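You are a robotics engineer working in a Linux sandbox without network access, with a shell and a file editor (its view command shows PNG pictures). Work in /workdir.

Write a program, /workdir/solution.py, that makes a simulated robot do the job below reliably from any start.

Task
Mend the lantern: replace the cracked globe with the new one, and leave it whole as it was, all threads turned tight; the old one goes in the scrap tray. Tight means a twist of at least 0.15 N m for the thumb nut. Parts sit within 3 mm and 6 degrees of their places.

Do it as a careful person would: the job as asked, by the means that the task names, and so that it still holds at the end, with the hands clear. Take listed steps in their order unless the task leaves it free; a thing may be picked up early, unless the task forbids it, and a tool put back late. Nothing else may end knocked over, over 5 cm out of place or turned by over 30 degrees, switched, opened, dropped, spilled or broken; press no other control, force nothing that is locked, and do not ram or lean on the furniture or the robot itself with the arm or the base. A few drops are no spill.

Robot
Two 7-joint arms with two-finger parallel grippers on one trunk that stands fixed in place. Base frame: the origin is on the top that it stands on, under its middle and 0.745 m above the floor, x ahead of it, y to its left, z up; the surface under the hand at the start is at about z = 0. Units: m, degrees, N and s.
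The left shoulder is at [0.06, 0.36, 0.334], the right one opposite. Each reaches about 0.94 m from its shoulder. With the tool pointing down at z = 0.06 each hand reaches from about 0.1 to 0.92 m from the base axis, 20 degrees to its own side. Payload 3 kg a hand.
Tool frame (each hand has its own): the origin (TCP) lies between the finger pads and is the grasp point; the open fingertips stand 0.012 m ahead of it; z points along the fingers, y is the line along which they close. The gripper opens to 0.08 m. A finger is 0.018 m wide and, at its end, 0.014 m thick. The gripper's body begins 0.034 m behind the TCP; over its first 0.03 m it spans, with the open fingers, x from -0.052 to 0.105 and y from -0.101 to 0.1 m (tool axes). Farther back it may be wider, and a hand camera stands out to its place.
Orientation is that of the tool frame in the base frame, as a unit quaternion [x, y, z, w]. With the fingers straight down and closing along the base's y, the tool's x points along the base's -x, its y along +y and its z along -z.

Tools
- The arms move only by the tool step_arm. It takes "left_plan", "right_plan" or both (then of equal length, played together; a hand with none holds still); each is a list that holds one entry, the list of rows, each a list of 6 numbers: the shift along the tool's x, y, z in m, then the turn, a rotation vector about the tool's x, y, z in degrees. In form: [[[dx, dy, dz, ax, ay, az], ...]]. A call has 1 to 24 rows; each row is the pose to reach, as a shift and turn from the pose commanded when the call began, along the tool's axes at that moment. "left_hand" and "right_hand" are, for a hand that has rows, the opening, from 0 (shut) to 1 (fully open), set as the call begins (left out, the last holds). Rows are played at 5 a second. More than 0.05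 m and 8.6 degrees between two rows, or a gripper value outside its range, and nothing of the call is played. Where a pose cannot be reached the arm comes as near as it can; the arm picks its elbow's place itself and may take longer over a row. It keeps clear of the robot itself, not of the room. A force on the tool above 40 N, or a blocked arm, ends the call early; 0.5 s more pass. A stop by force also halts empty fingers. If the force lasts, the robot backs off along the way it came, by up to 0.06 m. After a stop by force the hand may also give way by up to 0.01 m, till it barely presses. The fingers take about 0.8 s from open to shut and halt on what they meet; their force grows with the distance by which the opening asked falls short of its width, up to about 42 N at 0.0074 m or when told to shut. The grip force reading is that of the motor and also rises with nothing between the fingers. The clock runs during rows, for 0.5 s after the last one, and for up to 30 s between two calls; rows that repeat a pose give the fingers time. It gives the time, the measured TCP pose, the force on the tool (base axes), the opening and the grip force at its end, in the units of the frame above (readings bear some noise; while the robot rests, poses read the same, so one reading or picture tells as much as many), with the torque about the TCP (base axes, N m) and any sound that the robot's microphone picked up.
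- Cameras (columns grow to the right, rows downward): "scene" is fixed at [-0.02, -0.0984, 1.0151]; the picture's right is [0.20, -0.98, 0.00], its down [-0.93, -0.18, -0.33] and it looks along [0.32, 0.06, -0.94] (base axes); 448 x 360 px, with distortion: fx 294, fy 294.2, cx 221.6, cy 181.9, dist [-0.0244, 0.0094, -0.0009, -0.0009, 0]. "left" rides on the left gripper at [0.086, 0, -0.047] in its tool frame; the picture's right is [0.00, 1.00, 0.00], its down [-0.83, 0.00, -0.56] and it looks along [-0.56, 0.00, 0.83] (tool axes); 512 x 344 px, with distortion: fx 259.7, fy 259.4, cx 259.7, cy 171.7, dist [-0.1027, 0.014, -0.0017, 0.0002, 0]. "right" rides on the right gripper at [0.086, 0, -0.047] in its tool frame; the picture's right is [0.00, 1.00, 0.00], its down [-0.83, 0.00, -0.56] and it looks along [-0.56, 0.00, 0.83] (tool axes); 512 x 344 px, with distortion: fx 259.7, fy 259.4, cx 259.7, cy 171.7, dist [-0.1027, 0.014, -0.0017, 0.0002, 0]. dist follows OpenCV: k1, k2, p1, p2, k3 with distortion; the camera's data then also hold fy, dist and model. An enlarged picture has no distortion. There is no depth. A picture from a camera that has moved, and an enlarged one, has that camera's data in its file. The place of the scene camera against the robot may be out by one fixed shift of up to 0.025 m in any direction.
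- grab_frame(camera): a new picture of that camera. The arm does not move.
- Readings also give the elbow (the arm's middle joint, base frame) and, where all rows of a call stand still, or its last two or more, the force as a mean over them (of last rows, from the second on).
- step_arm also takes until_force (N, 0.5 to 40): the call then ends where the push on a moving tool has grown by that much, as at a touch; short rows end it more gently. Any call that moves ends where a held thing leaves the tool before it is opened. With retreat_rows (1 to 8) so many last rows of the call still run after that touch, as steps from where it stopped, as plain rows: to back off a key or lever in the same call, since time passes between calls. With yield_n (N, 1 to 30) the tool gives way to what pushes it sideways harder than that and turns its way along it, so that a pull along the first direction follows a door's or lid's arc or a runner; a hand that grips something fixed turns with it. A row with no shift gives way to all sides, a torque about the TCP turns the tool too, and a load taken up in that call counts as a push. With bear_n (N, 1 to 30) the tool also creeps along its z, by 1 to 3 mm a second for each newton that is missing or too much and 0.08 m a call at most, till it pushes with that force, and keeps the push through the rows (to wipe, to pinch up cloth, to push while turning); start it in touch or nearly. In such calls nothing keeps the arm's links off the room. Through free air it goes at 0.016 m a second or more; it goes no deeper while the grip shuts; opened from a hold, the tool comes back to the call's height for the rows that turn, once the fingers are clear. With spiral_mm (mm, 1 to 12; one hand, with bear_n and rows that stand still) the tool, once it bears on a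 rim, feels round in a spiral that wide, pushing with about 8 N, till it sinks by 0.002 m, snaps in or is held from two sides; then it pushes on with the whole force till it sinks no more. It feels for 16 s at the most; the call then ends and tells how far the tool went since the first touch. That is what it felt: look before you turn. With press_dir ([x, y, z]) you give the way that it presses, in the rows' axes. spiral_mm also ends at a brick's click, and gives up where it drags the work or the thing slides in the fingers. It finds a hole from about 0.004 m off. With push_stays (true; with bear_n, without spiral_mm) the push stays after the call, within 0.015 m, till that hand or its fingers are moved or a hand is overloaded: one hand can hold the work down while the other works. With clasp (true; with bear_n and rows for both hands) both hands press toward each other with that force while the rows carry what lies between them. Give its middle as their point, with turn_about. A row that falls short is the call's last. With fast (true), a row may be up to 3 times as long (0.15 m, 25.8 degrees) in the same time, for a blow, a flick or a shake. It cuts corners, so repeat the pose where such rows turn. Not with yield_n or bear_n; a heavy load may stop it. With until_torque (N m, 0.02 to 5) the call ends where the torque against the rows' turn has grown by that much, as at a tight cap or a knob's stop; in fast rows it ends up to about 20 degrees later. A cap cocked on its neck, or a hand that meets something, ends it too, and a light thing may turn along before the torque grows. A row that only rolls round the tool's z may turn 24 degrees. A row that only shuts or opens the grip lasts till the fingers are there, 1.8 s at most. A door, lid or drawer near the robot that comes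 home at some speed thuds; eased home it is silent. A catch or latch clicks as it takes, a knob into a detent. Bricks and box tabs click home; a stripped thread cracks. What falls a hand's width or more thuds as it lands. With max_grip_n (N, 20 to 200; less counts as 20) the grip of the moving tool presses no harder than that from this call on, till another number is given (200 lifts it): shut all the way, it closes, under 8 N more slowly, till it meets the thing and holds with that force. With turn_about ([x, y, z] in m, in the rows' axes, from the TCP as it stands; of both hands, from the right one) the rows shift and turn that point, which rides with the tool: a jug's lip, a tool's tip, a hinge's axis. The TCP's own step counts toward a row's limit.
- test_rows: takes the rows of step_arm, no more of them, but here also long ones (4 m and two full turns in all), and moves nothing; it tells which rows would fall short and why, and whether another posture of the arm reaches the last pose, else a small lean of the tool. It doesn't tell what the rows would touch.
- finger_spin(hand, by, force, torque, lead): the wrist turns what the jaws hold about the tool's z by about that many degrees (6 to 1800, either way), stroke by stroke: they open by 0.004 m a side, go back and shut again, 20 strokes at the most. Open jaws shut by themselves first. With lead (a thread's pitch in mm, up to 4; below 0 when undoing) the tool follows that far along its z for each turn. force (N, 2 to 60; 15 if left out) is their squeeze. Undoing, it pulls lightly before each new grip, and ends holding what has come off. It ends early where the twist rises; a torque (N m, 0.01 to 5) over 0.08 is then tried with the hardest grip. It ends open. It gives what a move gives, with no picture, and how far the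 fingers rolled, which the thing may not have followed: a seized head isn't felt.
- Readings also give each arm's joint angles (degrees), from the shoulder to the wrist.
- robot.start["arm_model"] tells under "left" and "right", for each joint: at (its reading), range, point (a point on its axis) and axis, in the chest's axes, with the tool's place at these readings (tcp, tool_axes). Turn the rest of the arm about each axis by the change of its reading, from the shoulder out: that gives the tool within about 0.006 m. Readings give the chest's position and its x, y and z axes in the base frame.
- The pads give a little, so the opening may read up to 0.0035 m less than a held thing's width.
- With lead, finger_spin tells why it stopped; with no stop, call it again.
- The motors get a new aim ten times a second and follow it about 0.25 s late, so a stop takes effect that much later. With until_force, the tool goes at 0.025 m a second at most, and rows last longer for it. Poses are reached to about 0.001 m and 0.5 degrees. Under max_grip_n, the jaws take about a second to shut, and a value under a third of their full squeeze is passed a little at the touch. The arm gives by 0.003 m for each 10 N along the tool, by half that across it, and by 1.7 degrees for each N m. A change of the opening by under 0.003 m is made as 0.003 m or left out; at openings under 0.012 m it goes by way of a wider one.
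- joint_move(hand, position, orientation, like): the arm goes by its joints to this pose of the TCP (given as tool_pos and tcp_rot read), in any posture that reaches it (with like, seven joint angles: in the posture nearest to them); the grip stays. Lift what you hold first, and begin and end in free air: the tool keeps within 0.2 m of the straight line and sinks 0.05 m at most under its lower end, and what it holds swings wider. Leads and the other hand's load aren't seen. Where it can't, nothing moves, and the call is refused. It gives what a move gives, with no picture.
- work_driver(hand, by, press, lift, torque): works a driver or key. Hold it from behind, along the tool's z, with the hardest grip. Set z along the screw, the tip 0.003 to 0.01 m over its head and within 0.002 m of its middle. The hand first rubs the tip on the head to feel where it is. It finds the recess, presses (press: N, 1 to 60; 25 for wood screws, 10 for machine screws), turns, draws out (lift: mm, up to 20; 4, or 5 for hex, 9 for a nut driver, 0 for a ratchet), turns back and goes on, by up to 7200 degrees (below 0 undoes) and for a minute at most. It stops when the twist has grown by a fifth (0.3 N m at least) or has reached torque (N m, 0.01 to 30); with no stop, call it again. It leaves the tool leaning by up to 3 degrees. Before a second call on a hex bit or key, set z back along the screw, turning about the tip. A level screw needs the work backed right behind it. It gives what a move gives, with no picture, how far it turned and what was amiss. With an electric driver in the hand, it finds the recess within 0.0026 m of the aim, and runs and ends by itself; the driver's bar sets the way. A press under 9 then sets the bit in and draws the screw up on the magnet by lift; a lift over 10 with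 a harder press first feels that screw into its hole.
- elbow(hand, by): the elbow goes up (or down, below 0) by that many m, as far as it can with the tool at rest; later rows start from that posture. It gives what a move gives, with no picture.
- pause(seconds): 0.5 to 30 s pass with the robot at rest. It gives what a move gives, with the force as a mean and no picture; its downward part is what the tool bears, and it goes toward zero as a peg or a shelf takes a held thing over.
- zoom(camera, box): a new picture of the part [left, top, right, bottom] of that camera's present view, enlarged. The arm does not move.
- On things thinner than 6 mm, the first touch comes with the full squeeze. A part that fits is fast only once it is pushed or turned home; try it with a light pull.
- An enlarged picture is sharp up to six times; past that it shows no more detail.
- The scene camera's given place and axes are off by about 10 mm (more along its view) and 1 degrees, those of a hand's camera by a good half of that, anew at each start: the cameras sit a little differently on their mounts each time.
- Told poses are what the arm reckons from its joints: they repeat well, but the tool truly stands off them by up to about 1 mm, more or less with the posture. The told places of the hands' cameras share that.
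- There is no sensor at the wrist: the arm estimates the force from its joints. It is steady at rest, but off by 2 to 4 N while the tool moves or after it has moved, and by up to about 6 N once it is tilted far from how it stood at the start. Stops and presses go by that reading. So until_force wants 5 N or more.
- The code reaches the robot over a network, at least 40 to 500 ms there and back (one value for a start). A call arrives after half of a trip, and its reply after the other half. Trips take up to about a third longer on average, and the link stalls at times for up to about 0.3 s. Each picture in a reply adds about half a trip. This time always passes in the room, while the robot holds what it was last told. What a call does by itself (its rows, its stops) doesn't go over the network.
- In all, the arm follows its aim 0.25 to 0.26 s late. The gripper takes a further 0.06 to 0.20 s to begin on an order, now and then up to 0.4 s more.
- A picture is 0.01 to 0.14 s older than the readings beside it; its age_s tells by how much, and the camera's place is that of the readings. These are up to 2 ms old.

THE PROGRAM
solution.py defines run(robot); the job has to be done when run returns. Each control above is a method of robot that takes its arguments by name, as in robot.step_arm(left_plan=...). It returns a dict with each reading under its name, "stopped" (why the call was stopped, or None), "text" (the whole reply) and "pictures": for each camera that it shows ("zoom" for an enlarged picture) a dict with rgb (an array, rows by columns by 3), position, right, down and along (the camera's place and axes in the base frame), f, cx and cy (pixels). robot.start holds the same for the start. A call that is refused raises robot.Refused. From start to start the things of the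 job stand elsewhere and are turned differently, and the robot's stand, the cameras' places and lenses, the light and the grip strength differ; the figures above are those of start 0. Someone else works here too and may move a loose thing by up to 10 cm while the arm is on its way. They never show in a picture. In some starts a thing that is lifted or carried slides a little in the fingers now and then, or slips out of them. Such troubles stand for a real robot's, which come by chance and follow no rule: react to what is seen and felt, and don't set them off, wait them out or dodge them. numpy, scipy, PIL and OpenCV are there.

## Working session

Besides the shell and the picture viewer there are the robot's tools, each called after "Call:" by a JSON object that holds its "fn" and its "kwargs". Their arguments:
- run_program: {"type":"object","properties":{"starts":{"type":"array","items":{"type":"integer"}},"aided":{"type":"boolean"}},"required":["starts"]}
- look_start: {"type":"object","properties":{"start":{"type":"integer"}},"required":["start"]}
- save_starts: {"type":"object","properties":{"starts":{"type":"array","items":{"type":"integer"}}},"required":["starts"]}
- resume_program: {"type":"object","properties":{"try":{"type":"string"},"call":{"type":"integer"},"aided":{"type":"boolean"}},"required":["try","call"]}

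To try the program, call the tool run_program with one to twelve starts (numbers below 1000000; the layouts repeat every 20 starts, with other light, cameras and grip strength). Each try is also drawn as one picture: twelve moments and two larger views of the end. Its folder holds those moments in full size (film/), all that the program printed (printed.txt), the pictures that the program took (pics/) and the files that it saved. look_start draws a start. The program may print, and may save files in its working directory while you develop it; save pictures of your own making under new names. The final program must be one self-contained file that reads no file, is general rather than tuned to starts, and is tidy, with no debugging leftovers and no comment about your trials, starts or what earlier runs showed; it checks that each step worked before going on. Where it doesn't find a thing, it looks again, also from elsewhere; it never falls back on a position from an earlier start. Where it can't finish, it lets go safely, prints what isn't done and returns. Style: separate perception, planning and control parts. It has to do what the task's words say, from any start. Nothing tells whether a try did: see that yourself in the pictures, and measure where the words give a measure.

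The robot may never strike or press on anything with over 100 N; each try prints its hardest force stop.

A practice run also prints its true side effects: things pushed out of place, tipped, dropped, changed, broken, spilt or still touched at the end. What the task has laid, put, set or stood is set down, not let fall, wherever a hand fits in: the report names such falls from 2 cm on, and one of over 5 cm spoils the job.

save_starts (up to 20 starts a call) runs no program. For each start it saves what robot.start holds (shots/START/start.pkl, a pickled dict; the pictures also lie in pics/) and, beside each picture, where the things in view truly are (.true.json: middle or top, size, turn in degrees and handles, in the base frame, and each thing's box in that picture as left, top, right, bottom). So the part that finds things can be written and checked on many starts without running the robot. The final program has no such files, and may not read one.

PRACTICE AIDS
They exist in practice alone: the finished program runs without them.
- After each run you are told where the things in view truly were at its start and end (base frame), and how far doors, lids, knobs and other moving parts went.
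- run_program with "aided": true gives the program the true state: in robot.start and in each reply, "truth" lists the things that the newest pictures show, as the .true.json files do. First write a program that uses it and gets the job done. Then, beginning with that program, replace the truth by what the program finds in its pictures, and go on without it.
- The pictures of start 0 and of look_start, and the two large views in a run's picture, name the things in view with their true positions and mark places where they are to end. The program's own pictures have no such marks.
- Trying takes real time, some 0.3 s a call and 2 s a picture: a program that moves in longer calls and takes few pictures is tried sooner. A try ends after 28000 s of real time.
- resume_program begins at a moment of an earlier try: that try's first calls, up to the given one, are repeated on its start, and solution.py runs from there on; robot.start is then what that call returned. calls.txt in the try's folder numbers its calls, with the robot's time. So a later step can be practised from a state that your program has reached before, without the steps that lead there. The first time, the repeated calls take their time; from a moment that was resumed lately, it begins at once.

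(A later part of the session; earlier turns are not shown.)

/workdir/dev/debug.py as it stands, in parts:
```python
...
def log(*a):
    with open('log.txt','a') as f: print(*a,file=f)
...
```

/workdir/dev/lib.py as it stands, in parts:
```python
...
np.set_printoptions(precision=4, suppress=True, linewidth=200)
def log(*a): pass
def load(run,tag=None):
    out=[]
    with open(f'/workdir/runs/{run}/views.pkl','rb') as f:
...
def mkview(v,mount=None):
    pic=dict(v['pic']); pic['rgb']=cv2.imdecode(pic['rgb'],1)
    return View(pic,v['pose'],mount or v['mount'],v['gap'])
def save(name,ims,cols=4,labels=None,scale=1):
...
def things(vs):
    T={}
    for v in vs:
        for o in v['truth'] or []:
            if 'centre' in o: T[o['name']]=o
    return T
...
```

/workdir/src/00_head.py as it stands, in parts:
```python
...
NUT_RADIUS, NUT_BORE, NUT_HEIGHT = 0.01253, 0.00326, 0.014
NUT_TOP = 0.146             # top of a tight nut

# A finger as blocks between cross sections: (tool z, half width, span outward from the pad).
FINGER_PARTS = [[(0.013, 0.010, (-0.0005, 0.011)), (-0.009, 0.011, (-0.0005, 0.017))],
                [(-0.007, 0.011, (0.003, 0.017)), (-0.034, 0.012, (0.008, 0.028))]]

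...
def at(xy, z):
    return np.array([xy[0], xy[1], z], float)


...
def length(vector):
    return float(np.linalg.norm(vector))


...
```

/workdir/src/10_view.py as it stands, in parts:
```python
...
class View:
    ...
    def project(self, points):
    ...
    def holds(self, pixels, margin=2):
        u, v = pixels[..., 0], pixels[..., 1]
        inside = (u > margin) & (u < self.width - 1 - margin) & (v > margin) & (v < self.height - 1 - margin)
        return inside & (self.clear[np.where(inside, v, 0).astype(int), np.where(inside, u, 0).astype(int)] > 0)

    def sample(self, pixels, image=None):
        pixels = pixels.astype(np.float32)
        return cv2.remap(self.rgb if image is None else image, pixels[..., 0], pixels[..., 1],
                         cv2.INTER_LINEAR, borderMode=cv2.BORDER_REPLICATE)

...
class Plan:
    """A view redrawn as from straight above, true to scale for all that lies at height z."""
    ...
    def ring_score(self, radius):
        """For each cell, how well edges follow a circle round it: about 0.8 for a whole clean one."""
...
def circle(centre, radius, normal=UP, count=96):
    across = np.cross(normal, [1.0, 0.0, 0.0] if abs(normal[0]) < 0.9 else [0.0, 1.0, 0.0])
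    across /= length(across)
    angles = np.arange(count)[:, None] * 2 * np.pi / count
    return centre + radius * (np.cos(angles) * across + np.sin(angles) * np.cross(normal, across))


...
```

View /workdir/my/a.png

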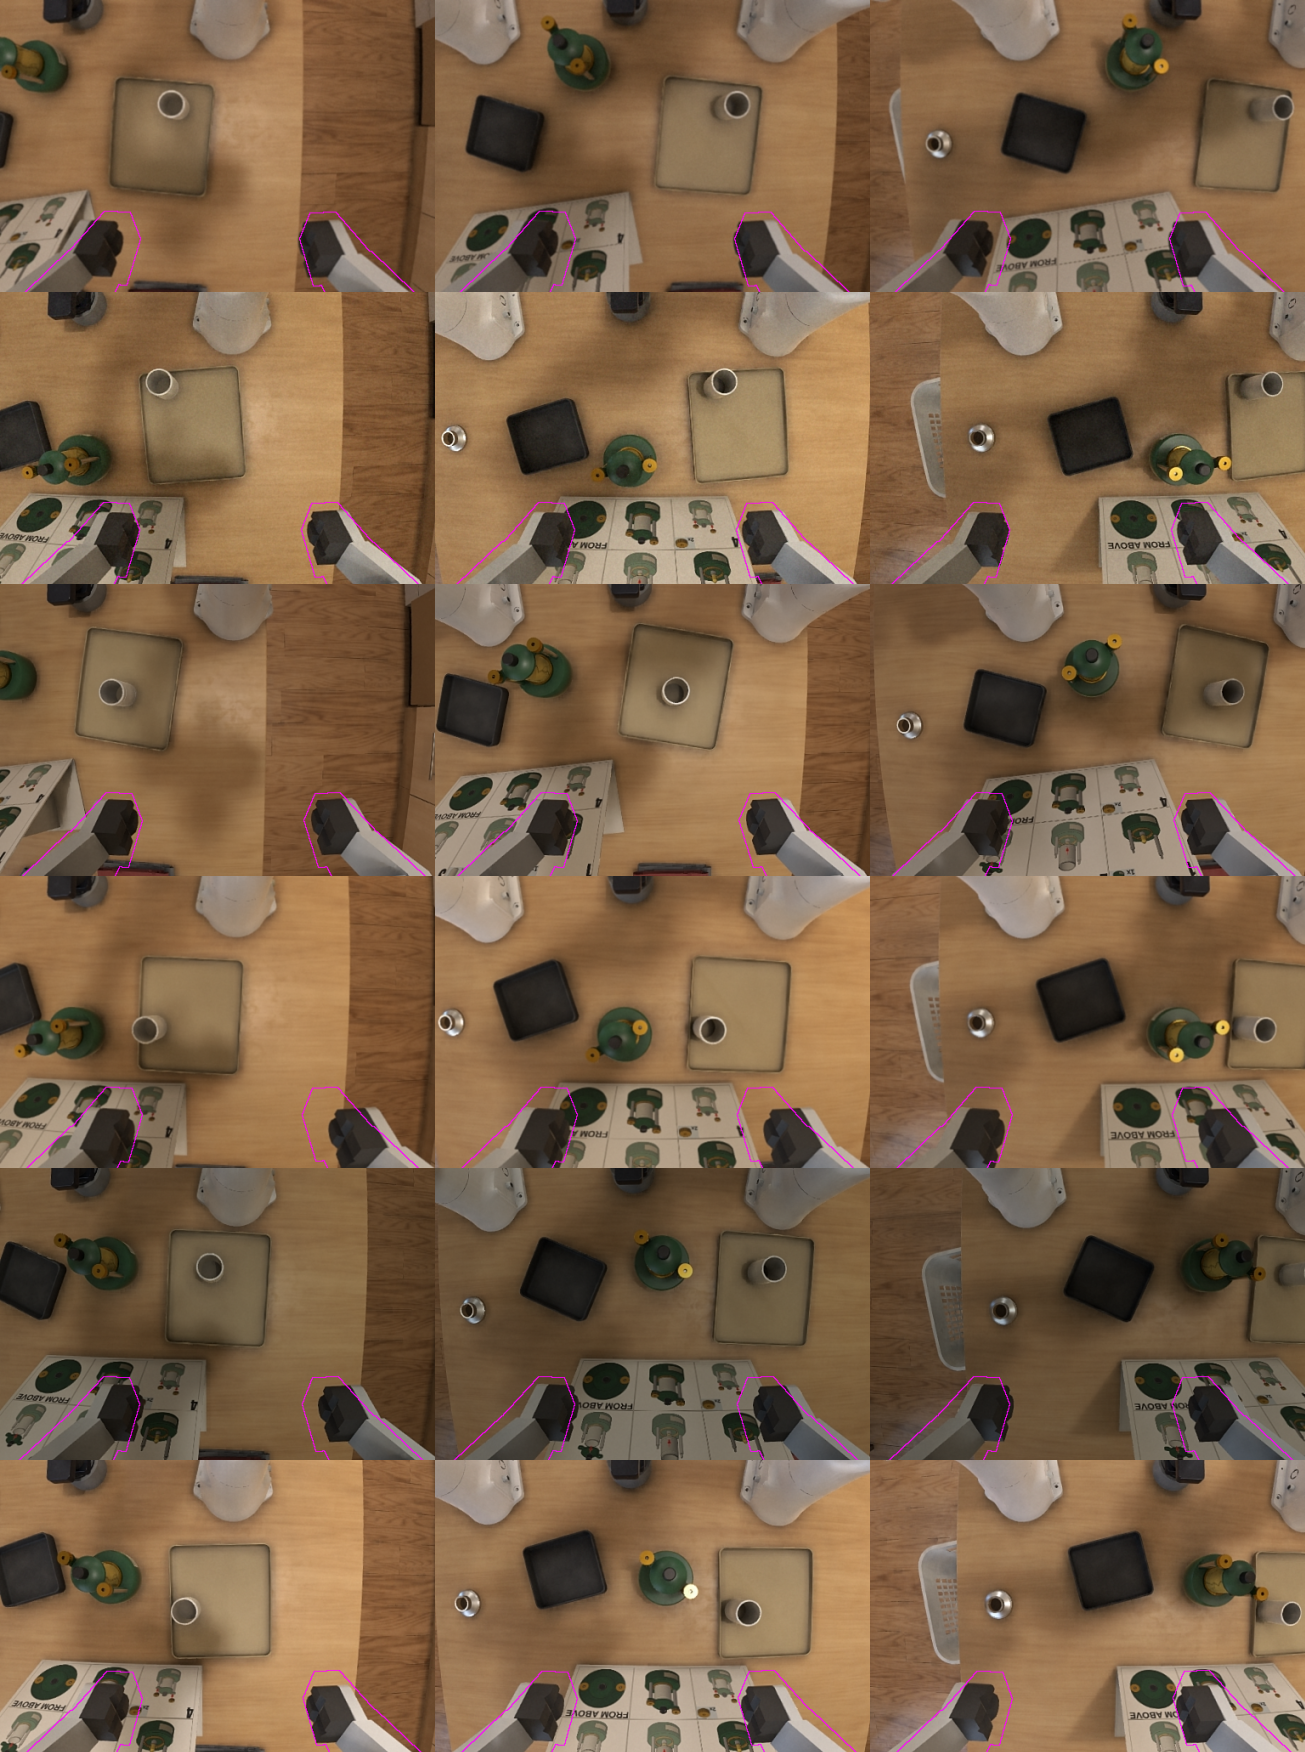

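```bash
cd /workdir; cat > dev/t3.py <<'E'
from dev.lib import *
def wood(w):
    p=Plan(w,(0.27,w.origin[1]),0.0,0.2,0.005); px=np.log(p.rgb[p.seen]+6); warm=px[:,0]-px[:,2]
    return np.median(px[warm>np.percentile(warm,50)],0)
for s in range(100,112):
    vs=load(f'013_start{s}'); T=things(vs); ws=[mkview(v) for v in vs]
    W=[wood(w) for w in ws]; ref=np.median(W,0)
    def feat(w,pts):
        pix=w.project(np.array(pts).reshape(1,-1,3)); l=np.median(np.log(w.sample(pix)+6)[0],0)-ref
        return f"({l[0]-l[2]:+.2f} {l[1]-l[0]:+.2f} {l.mean():+.2f})"
    def near(p): return min(ws,key=lambda w:length(w.origin[:2]-p[:2]))
    row=[]
    for n,z,r in (('lantern base',0.05,0.05),('new globe',0.06,0.02),('scrap tray',0.01,0.04),('parts tray',0.004,0.09),('thumb nut',0.146,0.006),('leaflet',0.13,0.05)):
        if n in T: c=at(T[n]['centre'],z); row.append(n[:5]+feat(near(c),circle(c,r)))
    print(s,np.exp(ref).round(),'dev',np.round(np.ptp(np.array(W)[:,0]-np.array(W)[:,2]),2),np.round(np.ptp(np.array(W).mean(1)),2),' '.join(row))
E
python3 -m dev.t3
```

```text
100 [122.  91.  61.] dev 0.07 0.32 lante(-0.56 +0.45 -0.52) new g(-0.35 +0.14 -0.05) thumb(+0.65 -0.04 -0.03) leafl(-0.45 +0.19 +0.49)
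101 [166. 126.  87.] dev 0.03 0.14 lante(-0.47 +0.44 -0.84) new g(-0.25 +0.12 -0.45) thumb(+0.95 -0.11 -0.47) leafl(-0.43 +0.19 +0.49)
102 [147. 111.  73.] dev 0.06 0.17 lante(-0.45 +0.48 -0.46) new g(-0.37 +0.16 -0.20) scrap(-0.45 +0.19 -1.05) thumb(+0.94 -0.11 -0.50) leafl(-0.47 +0.20 +0.52)
103 [121.  89.  59.] dev 0.05 0.17 lante(-0.54 +0.45 -0.59) new g(-0.30 +0.15 -0.41) thumb(+0.64 -0.01 -0.00) leafl(-0.46 +0.19 +0.52)
104 [130.  95.  62.] dev 0.03 0.09 lante(-0.60 +0.54 -0.50) new g(-0.39 +0.18 -0.34) thumb(+0.83 -0.02 -0.14) leafl(-0.51 +0.22 +0.40)
105 [142. 104.  69.] dev 0.05 0.17 lante(-0.58 +0.51 -0.47) new g(-0.31 +0.17 -0.38) scrap(-0.49 +0.20 -1.01) thumb(+0.94 -0.09 -0.47) leafl(-0.46 +0.20 +0.47)
106 [132.  99.  66.] dev 0.07 0.41 lante(-0.58 +0.53 -0.54) new g(-0.36 +0.16 -0.13) scrap(-0.44 +0.19 -1.00) thumb(+0.87 -0.08 -0.38) leafl(-0.43 +0.19 +0.43)
107 [99. 76. 52.] dev 0.02 0.17 lante(-0.60 +0.57 -0.53) new g(-0.30 +0.16 -0.20) thumb(+0.80 -0.08 -0.29) leafl(-0.45 +0.20 +0.48)
108 [129.  98.  66.] dev 0.06 0.19 lante(-0.54 +0.47 -0.50) new g(-0.29 +0.15 -0.27) scrap(-0.46 +0.20 -0.89) thumb(+0.85 -0.08 -0.34) leafl(-0.40 +0.17 +0.36)
109 [133.  96.  62.] dev 0.03 0.08 lante(-0.52 +0.47 -0.50) new g(-0.34 +0.15 -0.29) scrap(-0.45 +0.20 -1.06) thumb(+0.86 -0.08 -0.42) leafl(-0.49 +0.21 +0.50)
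110 [163. 124.  86.] dev 0.08 0.29 lante(-0.42 +0.39 -0.78) new g(-0.34 +0.16 -0.35) thumb(+0.63 -0.01 +0.23) leafl(-0.41 +0.17 +0.23)
111 [145. 110.  77.] dev 0.01 0.13 lante(-0.53 +0.36 -0.19) new g(-0.32 +0.15 -0.24) parts(-0.20 +0.12 +0.26) thumb(+0.81 -0.05 -0.03) leafl(-0.44 +0.19 +0.51)
```

```bash
cd /workdir; cat > src/15_find.py <<'E'


def ramp(values, zero, one):
    return np.clip((values - zero) / (one - zero), 0, 1)


def table_colour(views):
    """The colour of the table's wood, which fills most of what a camera sees near the robot."""
    plans = [Plan(view, view.origin, 0.0, 0.2, 0.005) for view in views]
    logs = np.log(np.concatenate([plan.rgb[plan.seen] for plan in plans]) + 6)
    warmth = logs[:, 0] - logs[:, 2]
    return np.median(logs[warmth > np.median(warmth)], 0)


def materials(rgb, wood):
    """For each pixel, from 0 to 1, how much it looks like each material. Colours count against the wood's."""
    logs = np.log(cv2.GaussianBlur(rgb, (0, 0), 0.8) + 6) - wood.astype(np.float32)
    warm, green, light = logs[..., 0] - logs[..., 2], logs[..., 1] - logs[..., 0], logs.mean(-1)
    paint = ramp(green, 0.27, 0.38)
    black = ramp(light, -0.55, -0.8) * ramp(warm, -0.15, -0.3) * (1 - paint)
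    return {"paint": paint, "black": black, "brass": ramp(warm, 0.25, 0.5),
            "white": ramp(warm, -0.22, -0.32) * (1 - paint) * (1 - black),
            "floor": ramp(warm, -0.34, -0.26) * ramp(warm, 0.3, 0.2) * ramp(light, -0.95, -0.75) * (1 - paint)}


class Survey:
    """What several views from above show of the table, on one grid."""

    CELL = 0.004

    def __init__(self, views, wood):
        self.views, self.materials = views, [materials(view.rgb, wood) for view in views]
        self.grid = np.stack(np.meshgrid(np.arange(-0.05, 0.7, self.CELL), np.arange(-0.72, 0.72, self.CELL)), -1)

    def layers(self, material, z):
        """For each view: the material that lies behind each cell at height z, and whether the cell is in view."""
        points = np.dstack([self.grid, np.full(self.grid.shape[:2], z)])
        for view, found in zip(self.views, self.materials):
            pixels = view.project(points)
            seen = view.holds(pixels).astype(np.float32)
            yield view.sample(pixels, found[material]) * seen, seen

    def share(self, material, z, outer, inner=0.0):
        """The material's share of a disc or ring round each cell, as a mean over the views."""
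        steps = np.arange(-round(outer / self.CELL), round(outer / self.CELL) + 1) * self.CELL
        distance = np.hypot(steps[:, None], steps[None, :])
        kernel = ((distance <= outer) & (distance >= inner)).astype(np.float32)
        amount, seen = map(sum, zip(*self.layers(material, z)))
        return cv2.filter2D(amount, -1, kernel) / np.maximum(cv2.filter2D(seen, -1, kernel), kernel.sum())

    def best(self, score, least, apart=0.06, count=3):
        rows, columns = np.nonzero((score >= ndimage.maximum_filter(score, int(2 * apart / self.CELL))) & (score > least))
        order = np.argsort(-score[rows, columns])[:count]
        debug_scores(score[rows, columns][order])  # DEBUG
        return [self.grid[rows[i], columns[i]] for i in order]

    def lanterns(self):
        """Likely places of the lantern, the best first: a green disc with bare table round it."""
        return self.best(self.share("paint", 0.04, TANK_RADIUS) * self.share("floor", 0.04, 0.095, 0.07), 0.1)

    def white_globes(self):
        white = np.minimum(self.share("white", 0.07, GLOBE_RADIUS), self.share("white", 0.035, GLOBE_RADIUS))
        return self.best(white * self.share("floor", 0.05, 0.06, 0.042) ** 2, 0.1)

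    def scrap_tray(self):
        """The black tray's middle and the bearing of its long side, or None."""
        amount, seen = map(sum, zip(*self.layers("black", SCRAP_RIM * 0.7)))
        black = (amount > 0.5 * np.maximum(seen, 1)).astype(np.uint8)
        black = cv2.morphologyEx(black, cv2.MORPH_OPEN, np.ones((3, 3), np.uint8))
        found = []
        for outline in cv2.findContours(black, cv2.RETR_EXTERNAL, cv2.CHAIN_APPROX_SIMPLE)[0]:
            middle, sides, angle = cv2.minAreaRect(outline)
            misfit = np.abs(np.sort(sides)[::-1] * self.CELL - SCRAP_SIZE).max()
            if misfit < 0.03 and cv2.contourArea(cv2.convexHull(outline)) > 0.75 * sides[0] * sides[1]:
                found.append((misfit, self.grid[0, 0] + self.CELL * np.array(middle), angle + 90 * (sides[1] > sides[0])))
        return min(found, key=lambda item: item[0])[1:] if found else None

    def room(self, z):
        """For each cell, how far the nearest thing is that may reach up to height z."""
        free = np.max([amount for amount, _ in self.layers("floor", z)], 0) > 0.5
        return self.CELL * ndimage.distance_transform_edt(ndimage.binary_closing(free, iterations=1))
E
python3 - <<'E'
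s=open('/workdir/src/00_head.py').read()
s=s.replace("NUT_TOP = 0.146             # top of a tight nut\n","""NUT_TOP = 0.146             # top of a tight nut
TANK_RADIUS = 0.06
GLOBE_RADIUS, GLOBE_BORE, GLOBE_HEIGHT = 0.028, 0.025, 0.075
SCRAP_SIZE, SCRAP_RIM = np.array([0.17, 0.15]), 0.03
""")
open('/workdir/src/00_head.py','w').write(s)
s=open('/workdir/dev/lib.py').read()
s=s.replace("def log(*a): pass","def log(*a): pass\nSC=[]\ndef debug_scores(x): SC.append(np.round(x,2))")
open('/workdir/dev/lib.py','w').write(s)
open('/workdir/dev/debug.py','a').write("def debug_scores(x): log('   scores',np.round(x,2))\n")
E
cat > dev/t3.py <<'E'
from dev.lib import *
import time
ims=[]
for s in range(100,112):
    vs=load(f'013_start{s}'); T=things(vs); ws=[mkview(v) for v in vs]
    t=time.time(); S=Survey(ws,table_colour(ws)); SC.clear()
    L=S.lanterns(); G=S.white_globes(); K=S.scrap_tray()
    e=lambda p,n: np.round((p-T[n]['centre'][:2])*1000) if n in T else p
    print(s,'lan',e(L[0],'lantern base'),SC[0],'globe',e(G[0],'new globe'),SC[1],G[1:],'scrap',K and (e(K[0],'scrap tray'),round(K[1]),T.get('scrap tray',{}).get('yaw')),round(time.time()-t,2))
    r0,r1=S.room(0.002),S.room(0.045)
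    ims.append(np.dstack([np.minimum(r0*4000,255),np.minimum(r1*1500,255),(r0>0)*80]).transpose(1,0,2)[::-1,::-1])
save('my/a.png',ims,4)
E
python3 -m dev.t3
```

```text
100 lan [-1. -7.] [0.53 0.24] globe [  80. -781.] [0.67 0.64 0.37] [array([0.246, 0.232]), array([ 0.242, -0.66 ])] scrap (array([ 0.3062, -0.3104]), 73, None) 0.12
101 lan [5. 0.] [0.48 0.24] globe [ -12. -657.] [0.58 0.54 0.51] [array([0.346, 0.22 ]), array([ 0.23 , -0.576])] scrap (array([ 0.2496, -0.1892]), 117, None) 0.11
102 lan [ 4. -2.] [0.52 0.24] globe [3. 0.] [0.7  0.54 0.49] [array([ 0.334, -0.436]), array([ 0.242, -0.58 ])] scrap (array([ 7., -2.]), 105, -75.0) 0.1
103 lan [-8. -3.] [0.51 0.2 ] globe [-9. -1.] [0.68 0.68 0.42] [array([ 0.322, -0.532]), array([ 0.238, -0.644])] scrap (array([ 0.2405, -0.3282]), 97, None) 0.1
104 lan [-4.  4.] [0.61 0.22] globe [  64. -724.] [0.63 0.63 0.34] [array([0.254, 0.1  ]), array([0.014, 0.496])] scrap (array([ 0.2888, -0.4049]), 75, None) 0.1
105 lan [3. 2.] [0.52 0.24] globe [ -17. -610.] [0.62 0.52 0.48] [array([0.342, 0.168]), array([ 0.226, -0.58 ])] scrap (array([-2., -3.]), 108, -72.0) 0.1
106 lan [0. 1.] [0.56 0.24] globe [0. 3.] [0.65 0.57 0.5 ] [array([ 0.326, -0.436]), array([ 0.23 , -0.576])] scrap (array([2., 0.]), 81, -99.0) 0.1
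107 lan [-2.  6.] [0.57 0.24] globe [-5.  7.] [0.66 0.56 0.47] [array([ 0.43 , -0.524]), array([ 0.322, -0.384])] scrap (array([ 0.2533, -0.1599]), 67, None) 0.1
108 lan [ 1. -4.] [0.54 0.16] globe [-1.  2.] [0.68 0.63 0.51] [array([ 0.33 , -0.448]), array([ 0.23 , -0.588])] scrap (array([ 9., -9.]), 84, -95.0) 0.1
109 lan [ 5. -3.] [0.54 0.24] globe [3. 0.] [0.67 0.54 0.48] [array([ 0.33, -0.44]), array([ 0.234, -0.58 ])] scrap (array([ 4., -4.]), 85, -95.0) 0.1
110 lan [-2.  1.] [0.57 0.22] globe [  -4. -648.] [0.66 0.62 0.39] [array([0.33 , 0.104]), array([ 0.242, -0.648])] scrap (array([ 0.2729, -0.2973]), 77, None) 0.1
111 lan [ 2. -5.] [0.56 0.24] globe [  94. -794.] [0.56 0.53 0.49] [array([0.346, 0.26 ]), array([ 0.326, -0.396])] scrap (array([ 0.2471, -0.1582]), 104, None) 0.1
```

View /workdir/my/a.png

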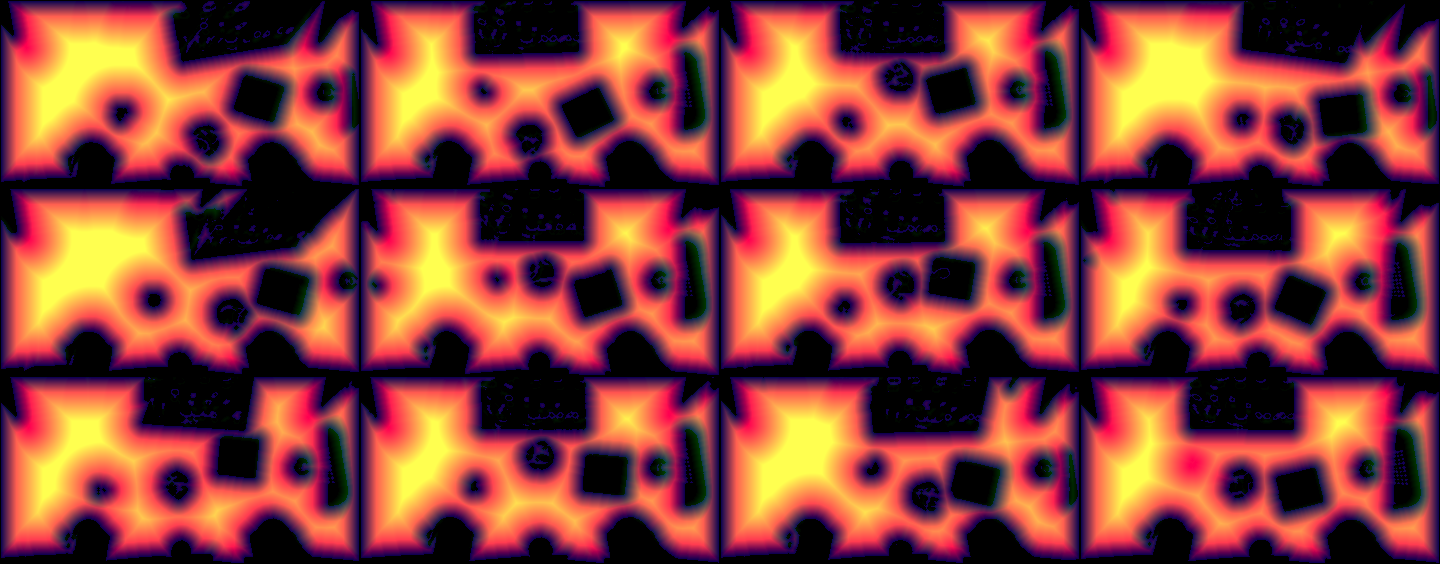

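```bash
cd /workdir; cat > dev/t3.py <<'E'
from dev.lib import *
import time
ims=[]
for s in range(100,112):
    vs=load(f'013_start{s}'); T=things(vs); ws=[mkview(v) for v in vs]
    t=time.time(); S=Survey(ws,table_colour(ws)); SC.clear()
    G=S.white_globes(); row=[]
    for g in G:
        r=[]
        for w in ws:
            c=at(g,0.077)
            if w.holds(w.project(c),15):
                p=Plan(w,g,0.077,0.055,0.001); near=np.linalg.norm(p.points-c,axis=-1)<0.014
                r.append(round(max((near*np.minimum(p.ring_score(k*0.0283),p.ring_score(k*0.0245))).max() for k in (0.96,1,1.04)),2))
        row.append(('*' if length(g-T['new globe']['centre'][:2])<0.02 else ' ')+str([float('%.2f'%x) for x in r]))
    print(s,*row)
    E=[]
    for w in ws:
        p=Plan(w,(0.3,0),0.004,0.6,0.003)
        l=cv2.GaussianBlur(np.log(p.rgb.mean(-1)+6),(0,0),0.8); e=np.abs(l-cv2.medianBlur(l,5)*0-cv2.GaussianBlur(l,(0,0),2.5))
        E.append(np.where(p.seen,e,np.nan))
    near=np.argmin([np.where(np.isnan(e),9,np.abs(p.points[...,1]-w.origin[1])) for e,w in zip(E,ws)],0)
    e=np.nan_to_num(np.take_along_axis(np.array(E),near[None],0)[0],nan=1)
    ims.append(np.dstack([e*3000,(e>0.04)*255,(e>0.025)*200]).transpose(1,0,2)[::-1,::-1][100:300])
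save('my/a.png',ims,4)
E
python3 -m dev.t3
```

```text
100  [0.47] *[0.87, 0.88, 0.82]  [0.12]
101  [0.55] *[0.84, 0.89, 0.85]  [0.24]
102 *[0.92, 0.92, 0.92]  [0.58]  [0.2]
103 *[0.8, 0.87, 0.81]  [0.5]  [0.06]
104  [0.3] *[0.88, 0.94, 0.8]  []
105  [0.53] *[0.87, 0.93, 0.53]  [0.22]
106 *[0.85, 0.88, 0.84]  [0.52]  [0.24]
107 *[0.92, 0.89]  [0.24]  [0.18, 0.55]
108 *[0.94, 0.93]  [0.54]  [0.23]
109 *[0.9, 0.91, 0.87]  [0.56]  [0.24]
110  [0.45] *[0.82, 0.92, 0.82]  [0.08]
111  [0.24] *[0.9, 0.92]  [0.21, 0.56]
```

View /workdir/my/a.png

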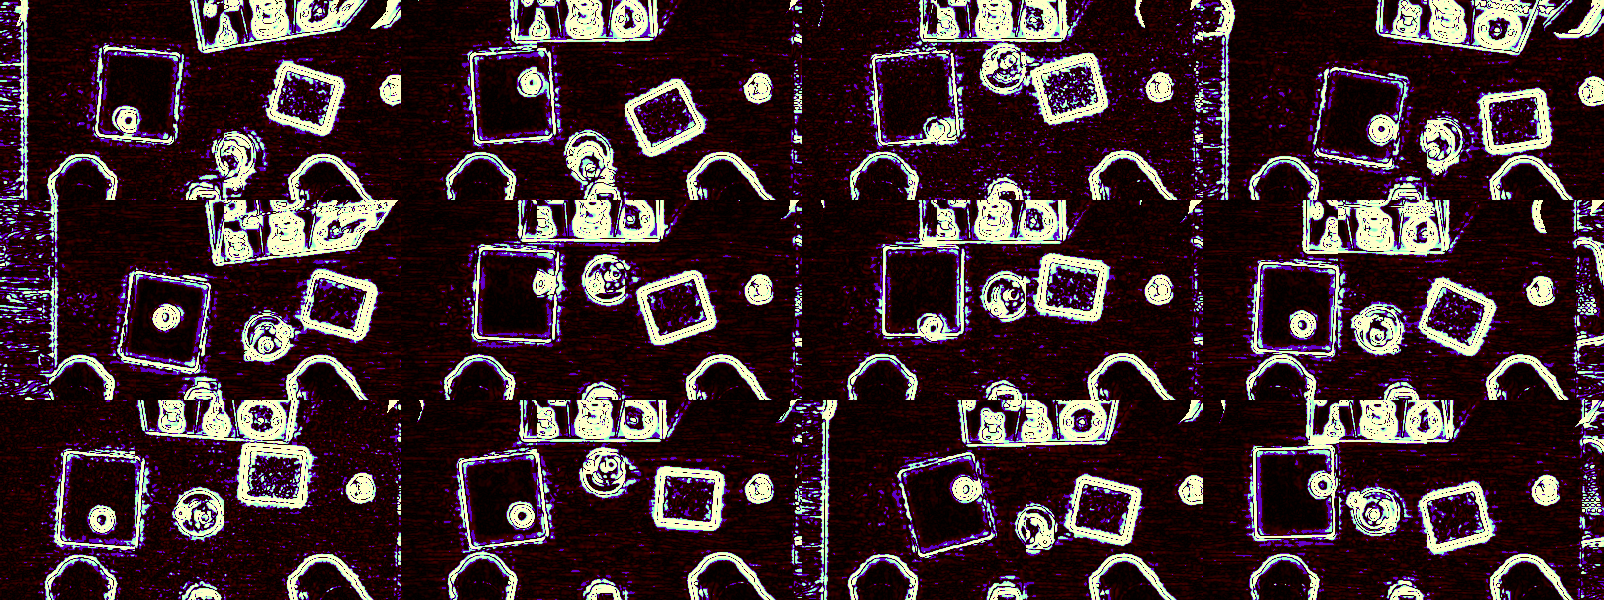

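```bash
cd /workdir
sed -n 1,52p dev/e2.py
```

```text
def run(robot):
    arms={n:Arm(robot,n) for n in('left','right')}
    T=truth(arms['left'],'lantern base')[0]; L=np.array(T['centre'][:2]); ly=T['yaw']
    a,o=(arms['right'],arms['left']) if L[1]>-0.005 else (arms['left'],arms['right'])
    DBG['quiet']=True
    o.move(o.goal([0.34,o.side*0.62,0.45],o.side*40))
    az=bearing(L-a.shoulder[:2]); y0=az-a.side*25
    nuts=[L+s*POST_OFFSET*heading(ly) for s in(1,-1)]
    marks=[(NUT_TOP,[]),(NUT_TOP,[])]
    for k,(z,dy,back) in enumerate(((0.30,0,-0.04),(0.20,45,0),(0.20,-45,0))):
        a.move(a.goal(at(L,z)+back*tool_axes(y0+dy)[:,0],y0+dy),settle=2); a.trim()
        v=a.look(circle(at(L,NUT_TOP),0.085 if k==0 else 0.068))
        t0=time.process_time()
        for n,m in zip(nuts,marks):
            if not v.holds(v.project(at(n,NUT_TOP)),10): continue
            s=sight_rings(v,at(n,NUT_TOP),(NUT_RADIUS,NUT_BORE),0.025 if k<2 else 0.012,0.025 if k==0 else 0.006)
            print('cal',k,s.support,(s.centre-at(n,NUT_TOP))*1000)
            if s.support>0.6: m[1].append(s)
        used=[m for m in marks if m[1]]
        pl,mis=a.mount.learn(used)
        if len(used)==2: nuts=list(pl)
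        print('learn',a.mount.error,pl,mis,time.process_time()-t0)
    a.mount.records=marks
    n=nuts[0]; out=bearing(nuts[0]-nuts[1])
    yn=min([out+k*180 for k in range(-3,4)],key=lambda y:abs(y-(az-a.side*45)))
    A=30; H=0.0028
    a.move(a.goal(at(n,0.20),yn-A),opening=0.036); a.trim()
    a.move(a.goal(at(n,NUT_TOP+H+0.012)),step=0.02,settle=1); a.trim()
    a.move(a.goal(at(n,NUT_TOP+H)),step=0.01,settle=2); a.trim()
    c=at(n,NUT_TOP); pitch=0.0015
    def see(tag):
        DBG['tag']=tag
        v=a.look(circle(c,0.017)); s=Sighting(v,c,(NUT_RADIUS,NUT_BORE),spans=(9,4,1.5))
        p,R=a.pose
        print(tag,'sup %.2f'%s.support,'world',s.centre,'tool',np.round(R.T@(s.centre-p)*1000,2),'F',a.force,'gap',a.gap)
        return s
    for k in range(34):
        s=see(f'open{k}')
        if s.support<0.5: break
        c=s.centre
        if k>0 and c[2]>0.1565: break
        off=c[:2]-a.pose[0][:2]
        if length(off)>0.0006:
            a.aim=a.pose[0]; a.move(a.goal(c+UP*H),settle=1); print('  corr',np.round((c+UP*H-a.pose[0])*1000,2))
        a.move(a.goal(a.aim+UP*pitch/6,yn+A),turn=20,wait=3,opening=0)
        if k%6==0: see(f'held{k}')
        if k%2: show(a,'thumb nut','lantern base')
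        a.move(a.goal(c+UP*(H+pitch/6),yn-A),turn=20,wait=2,settle=1,opening=0.031); a.trim()
        if k>=23 and c[2]<=zprev+0.00005: break
        zprev=c[2]
    print(a.reply['clock'])
```

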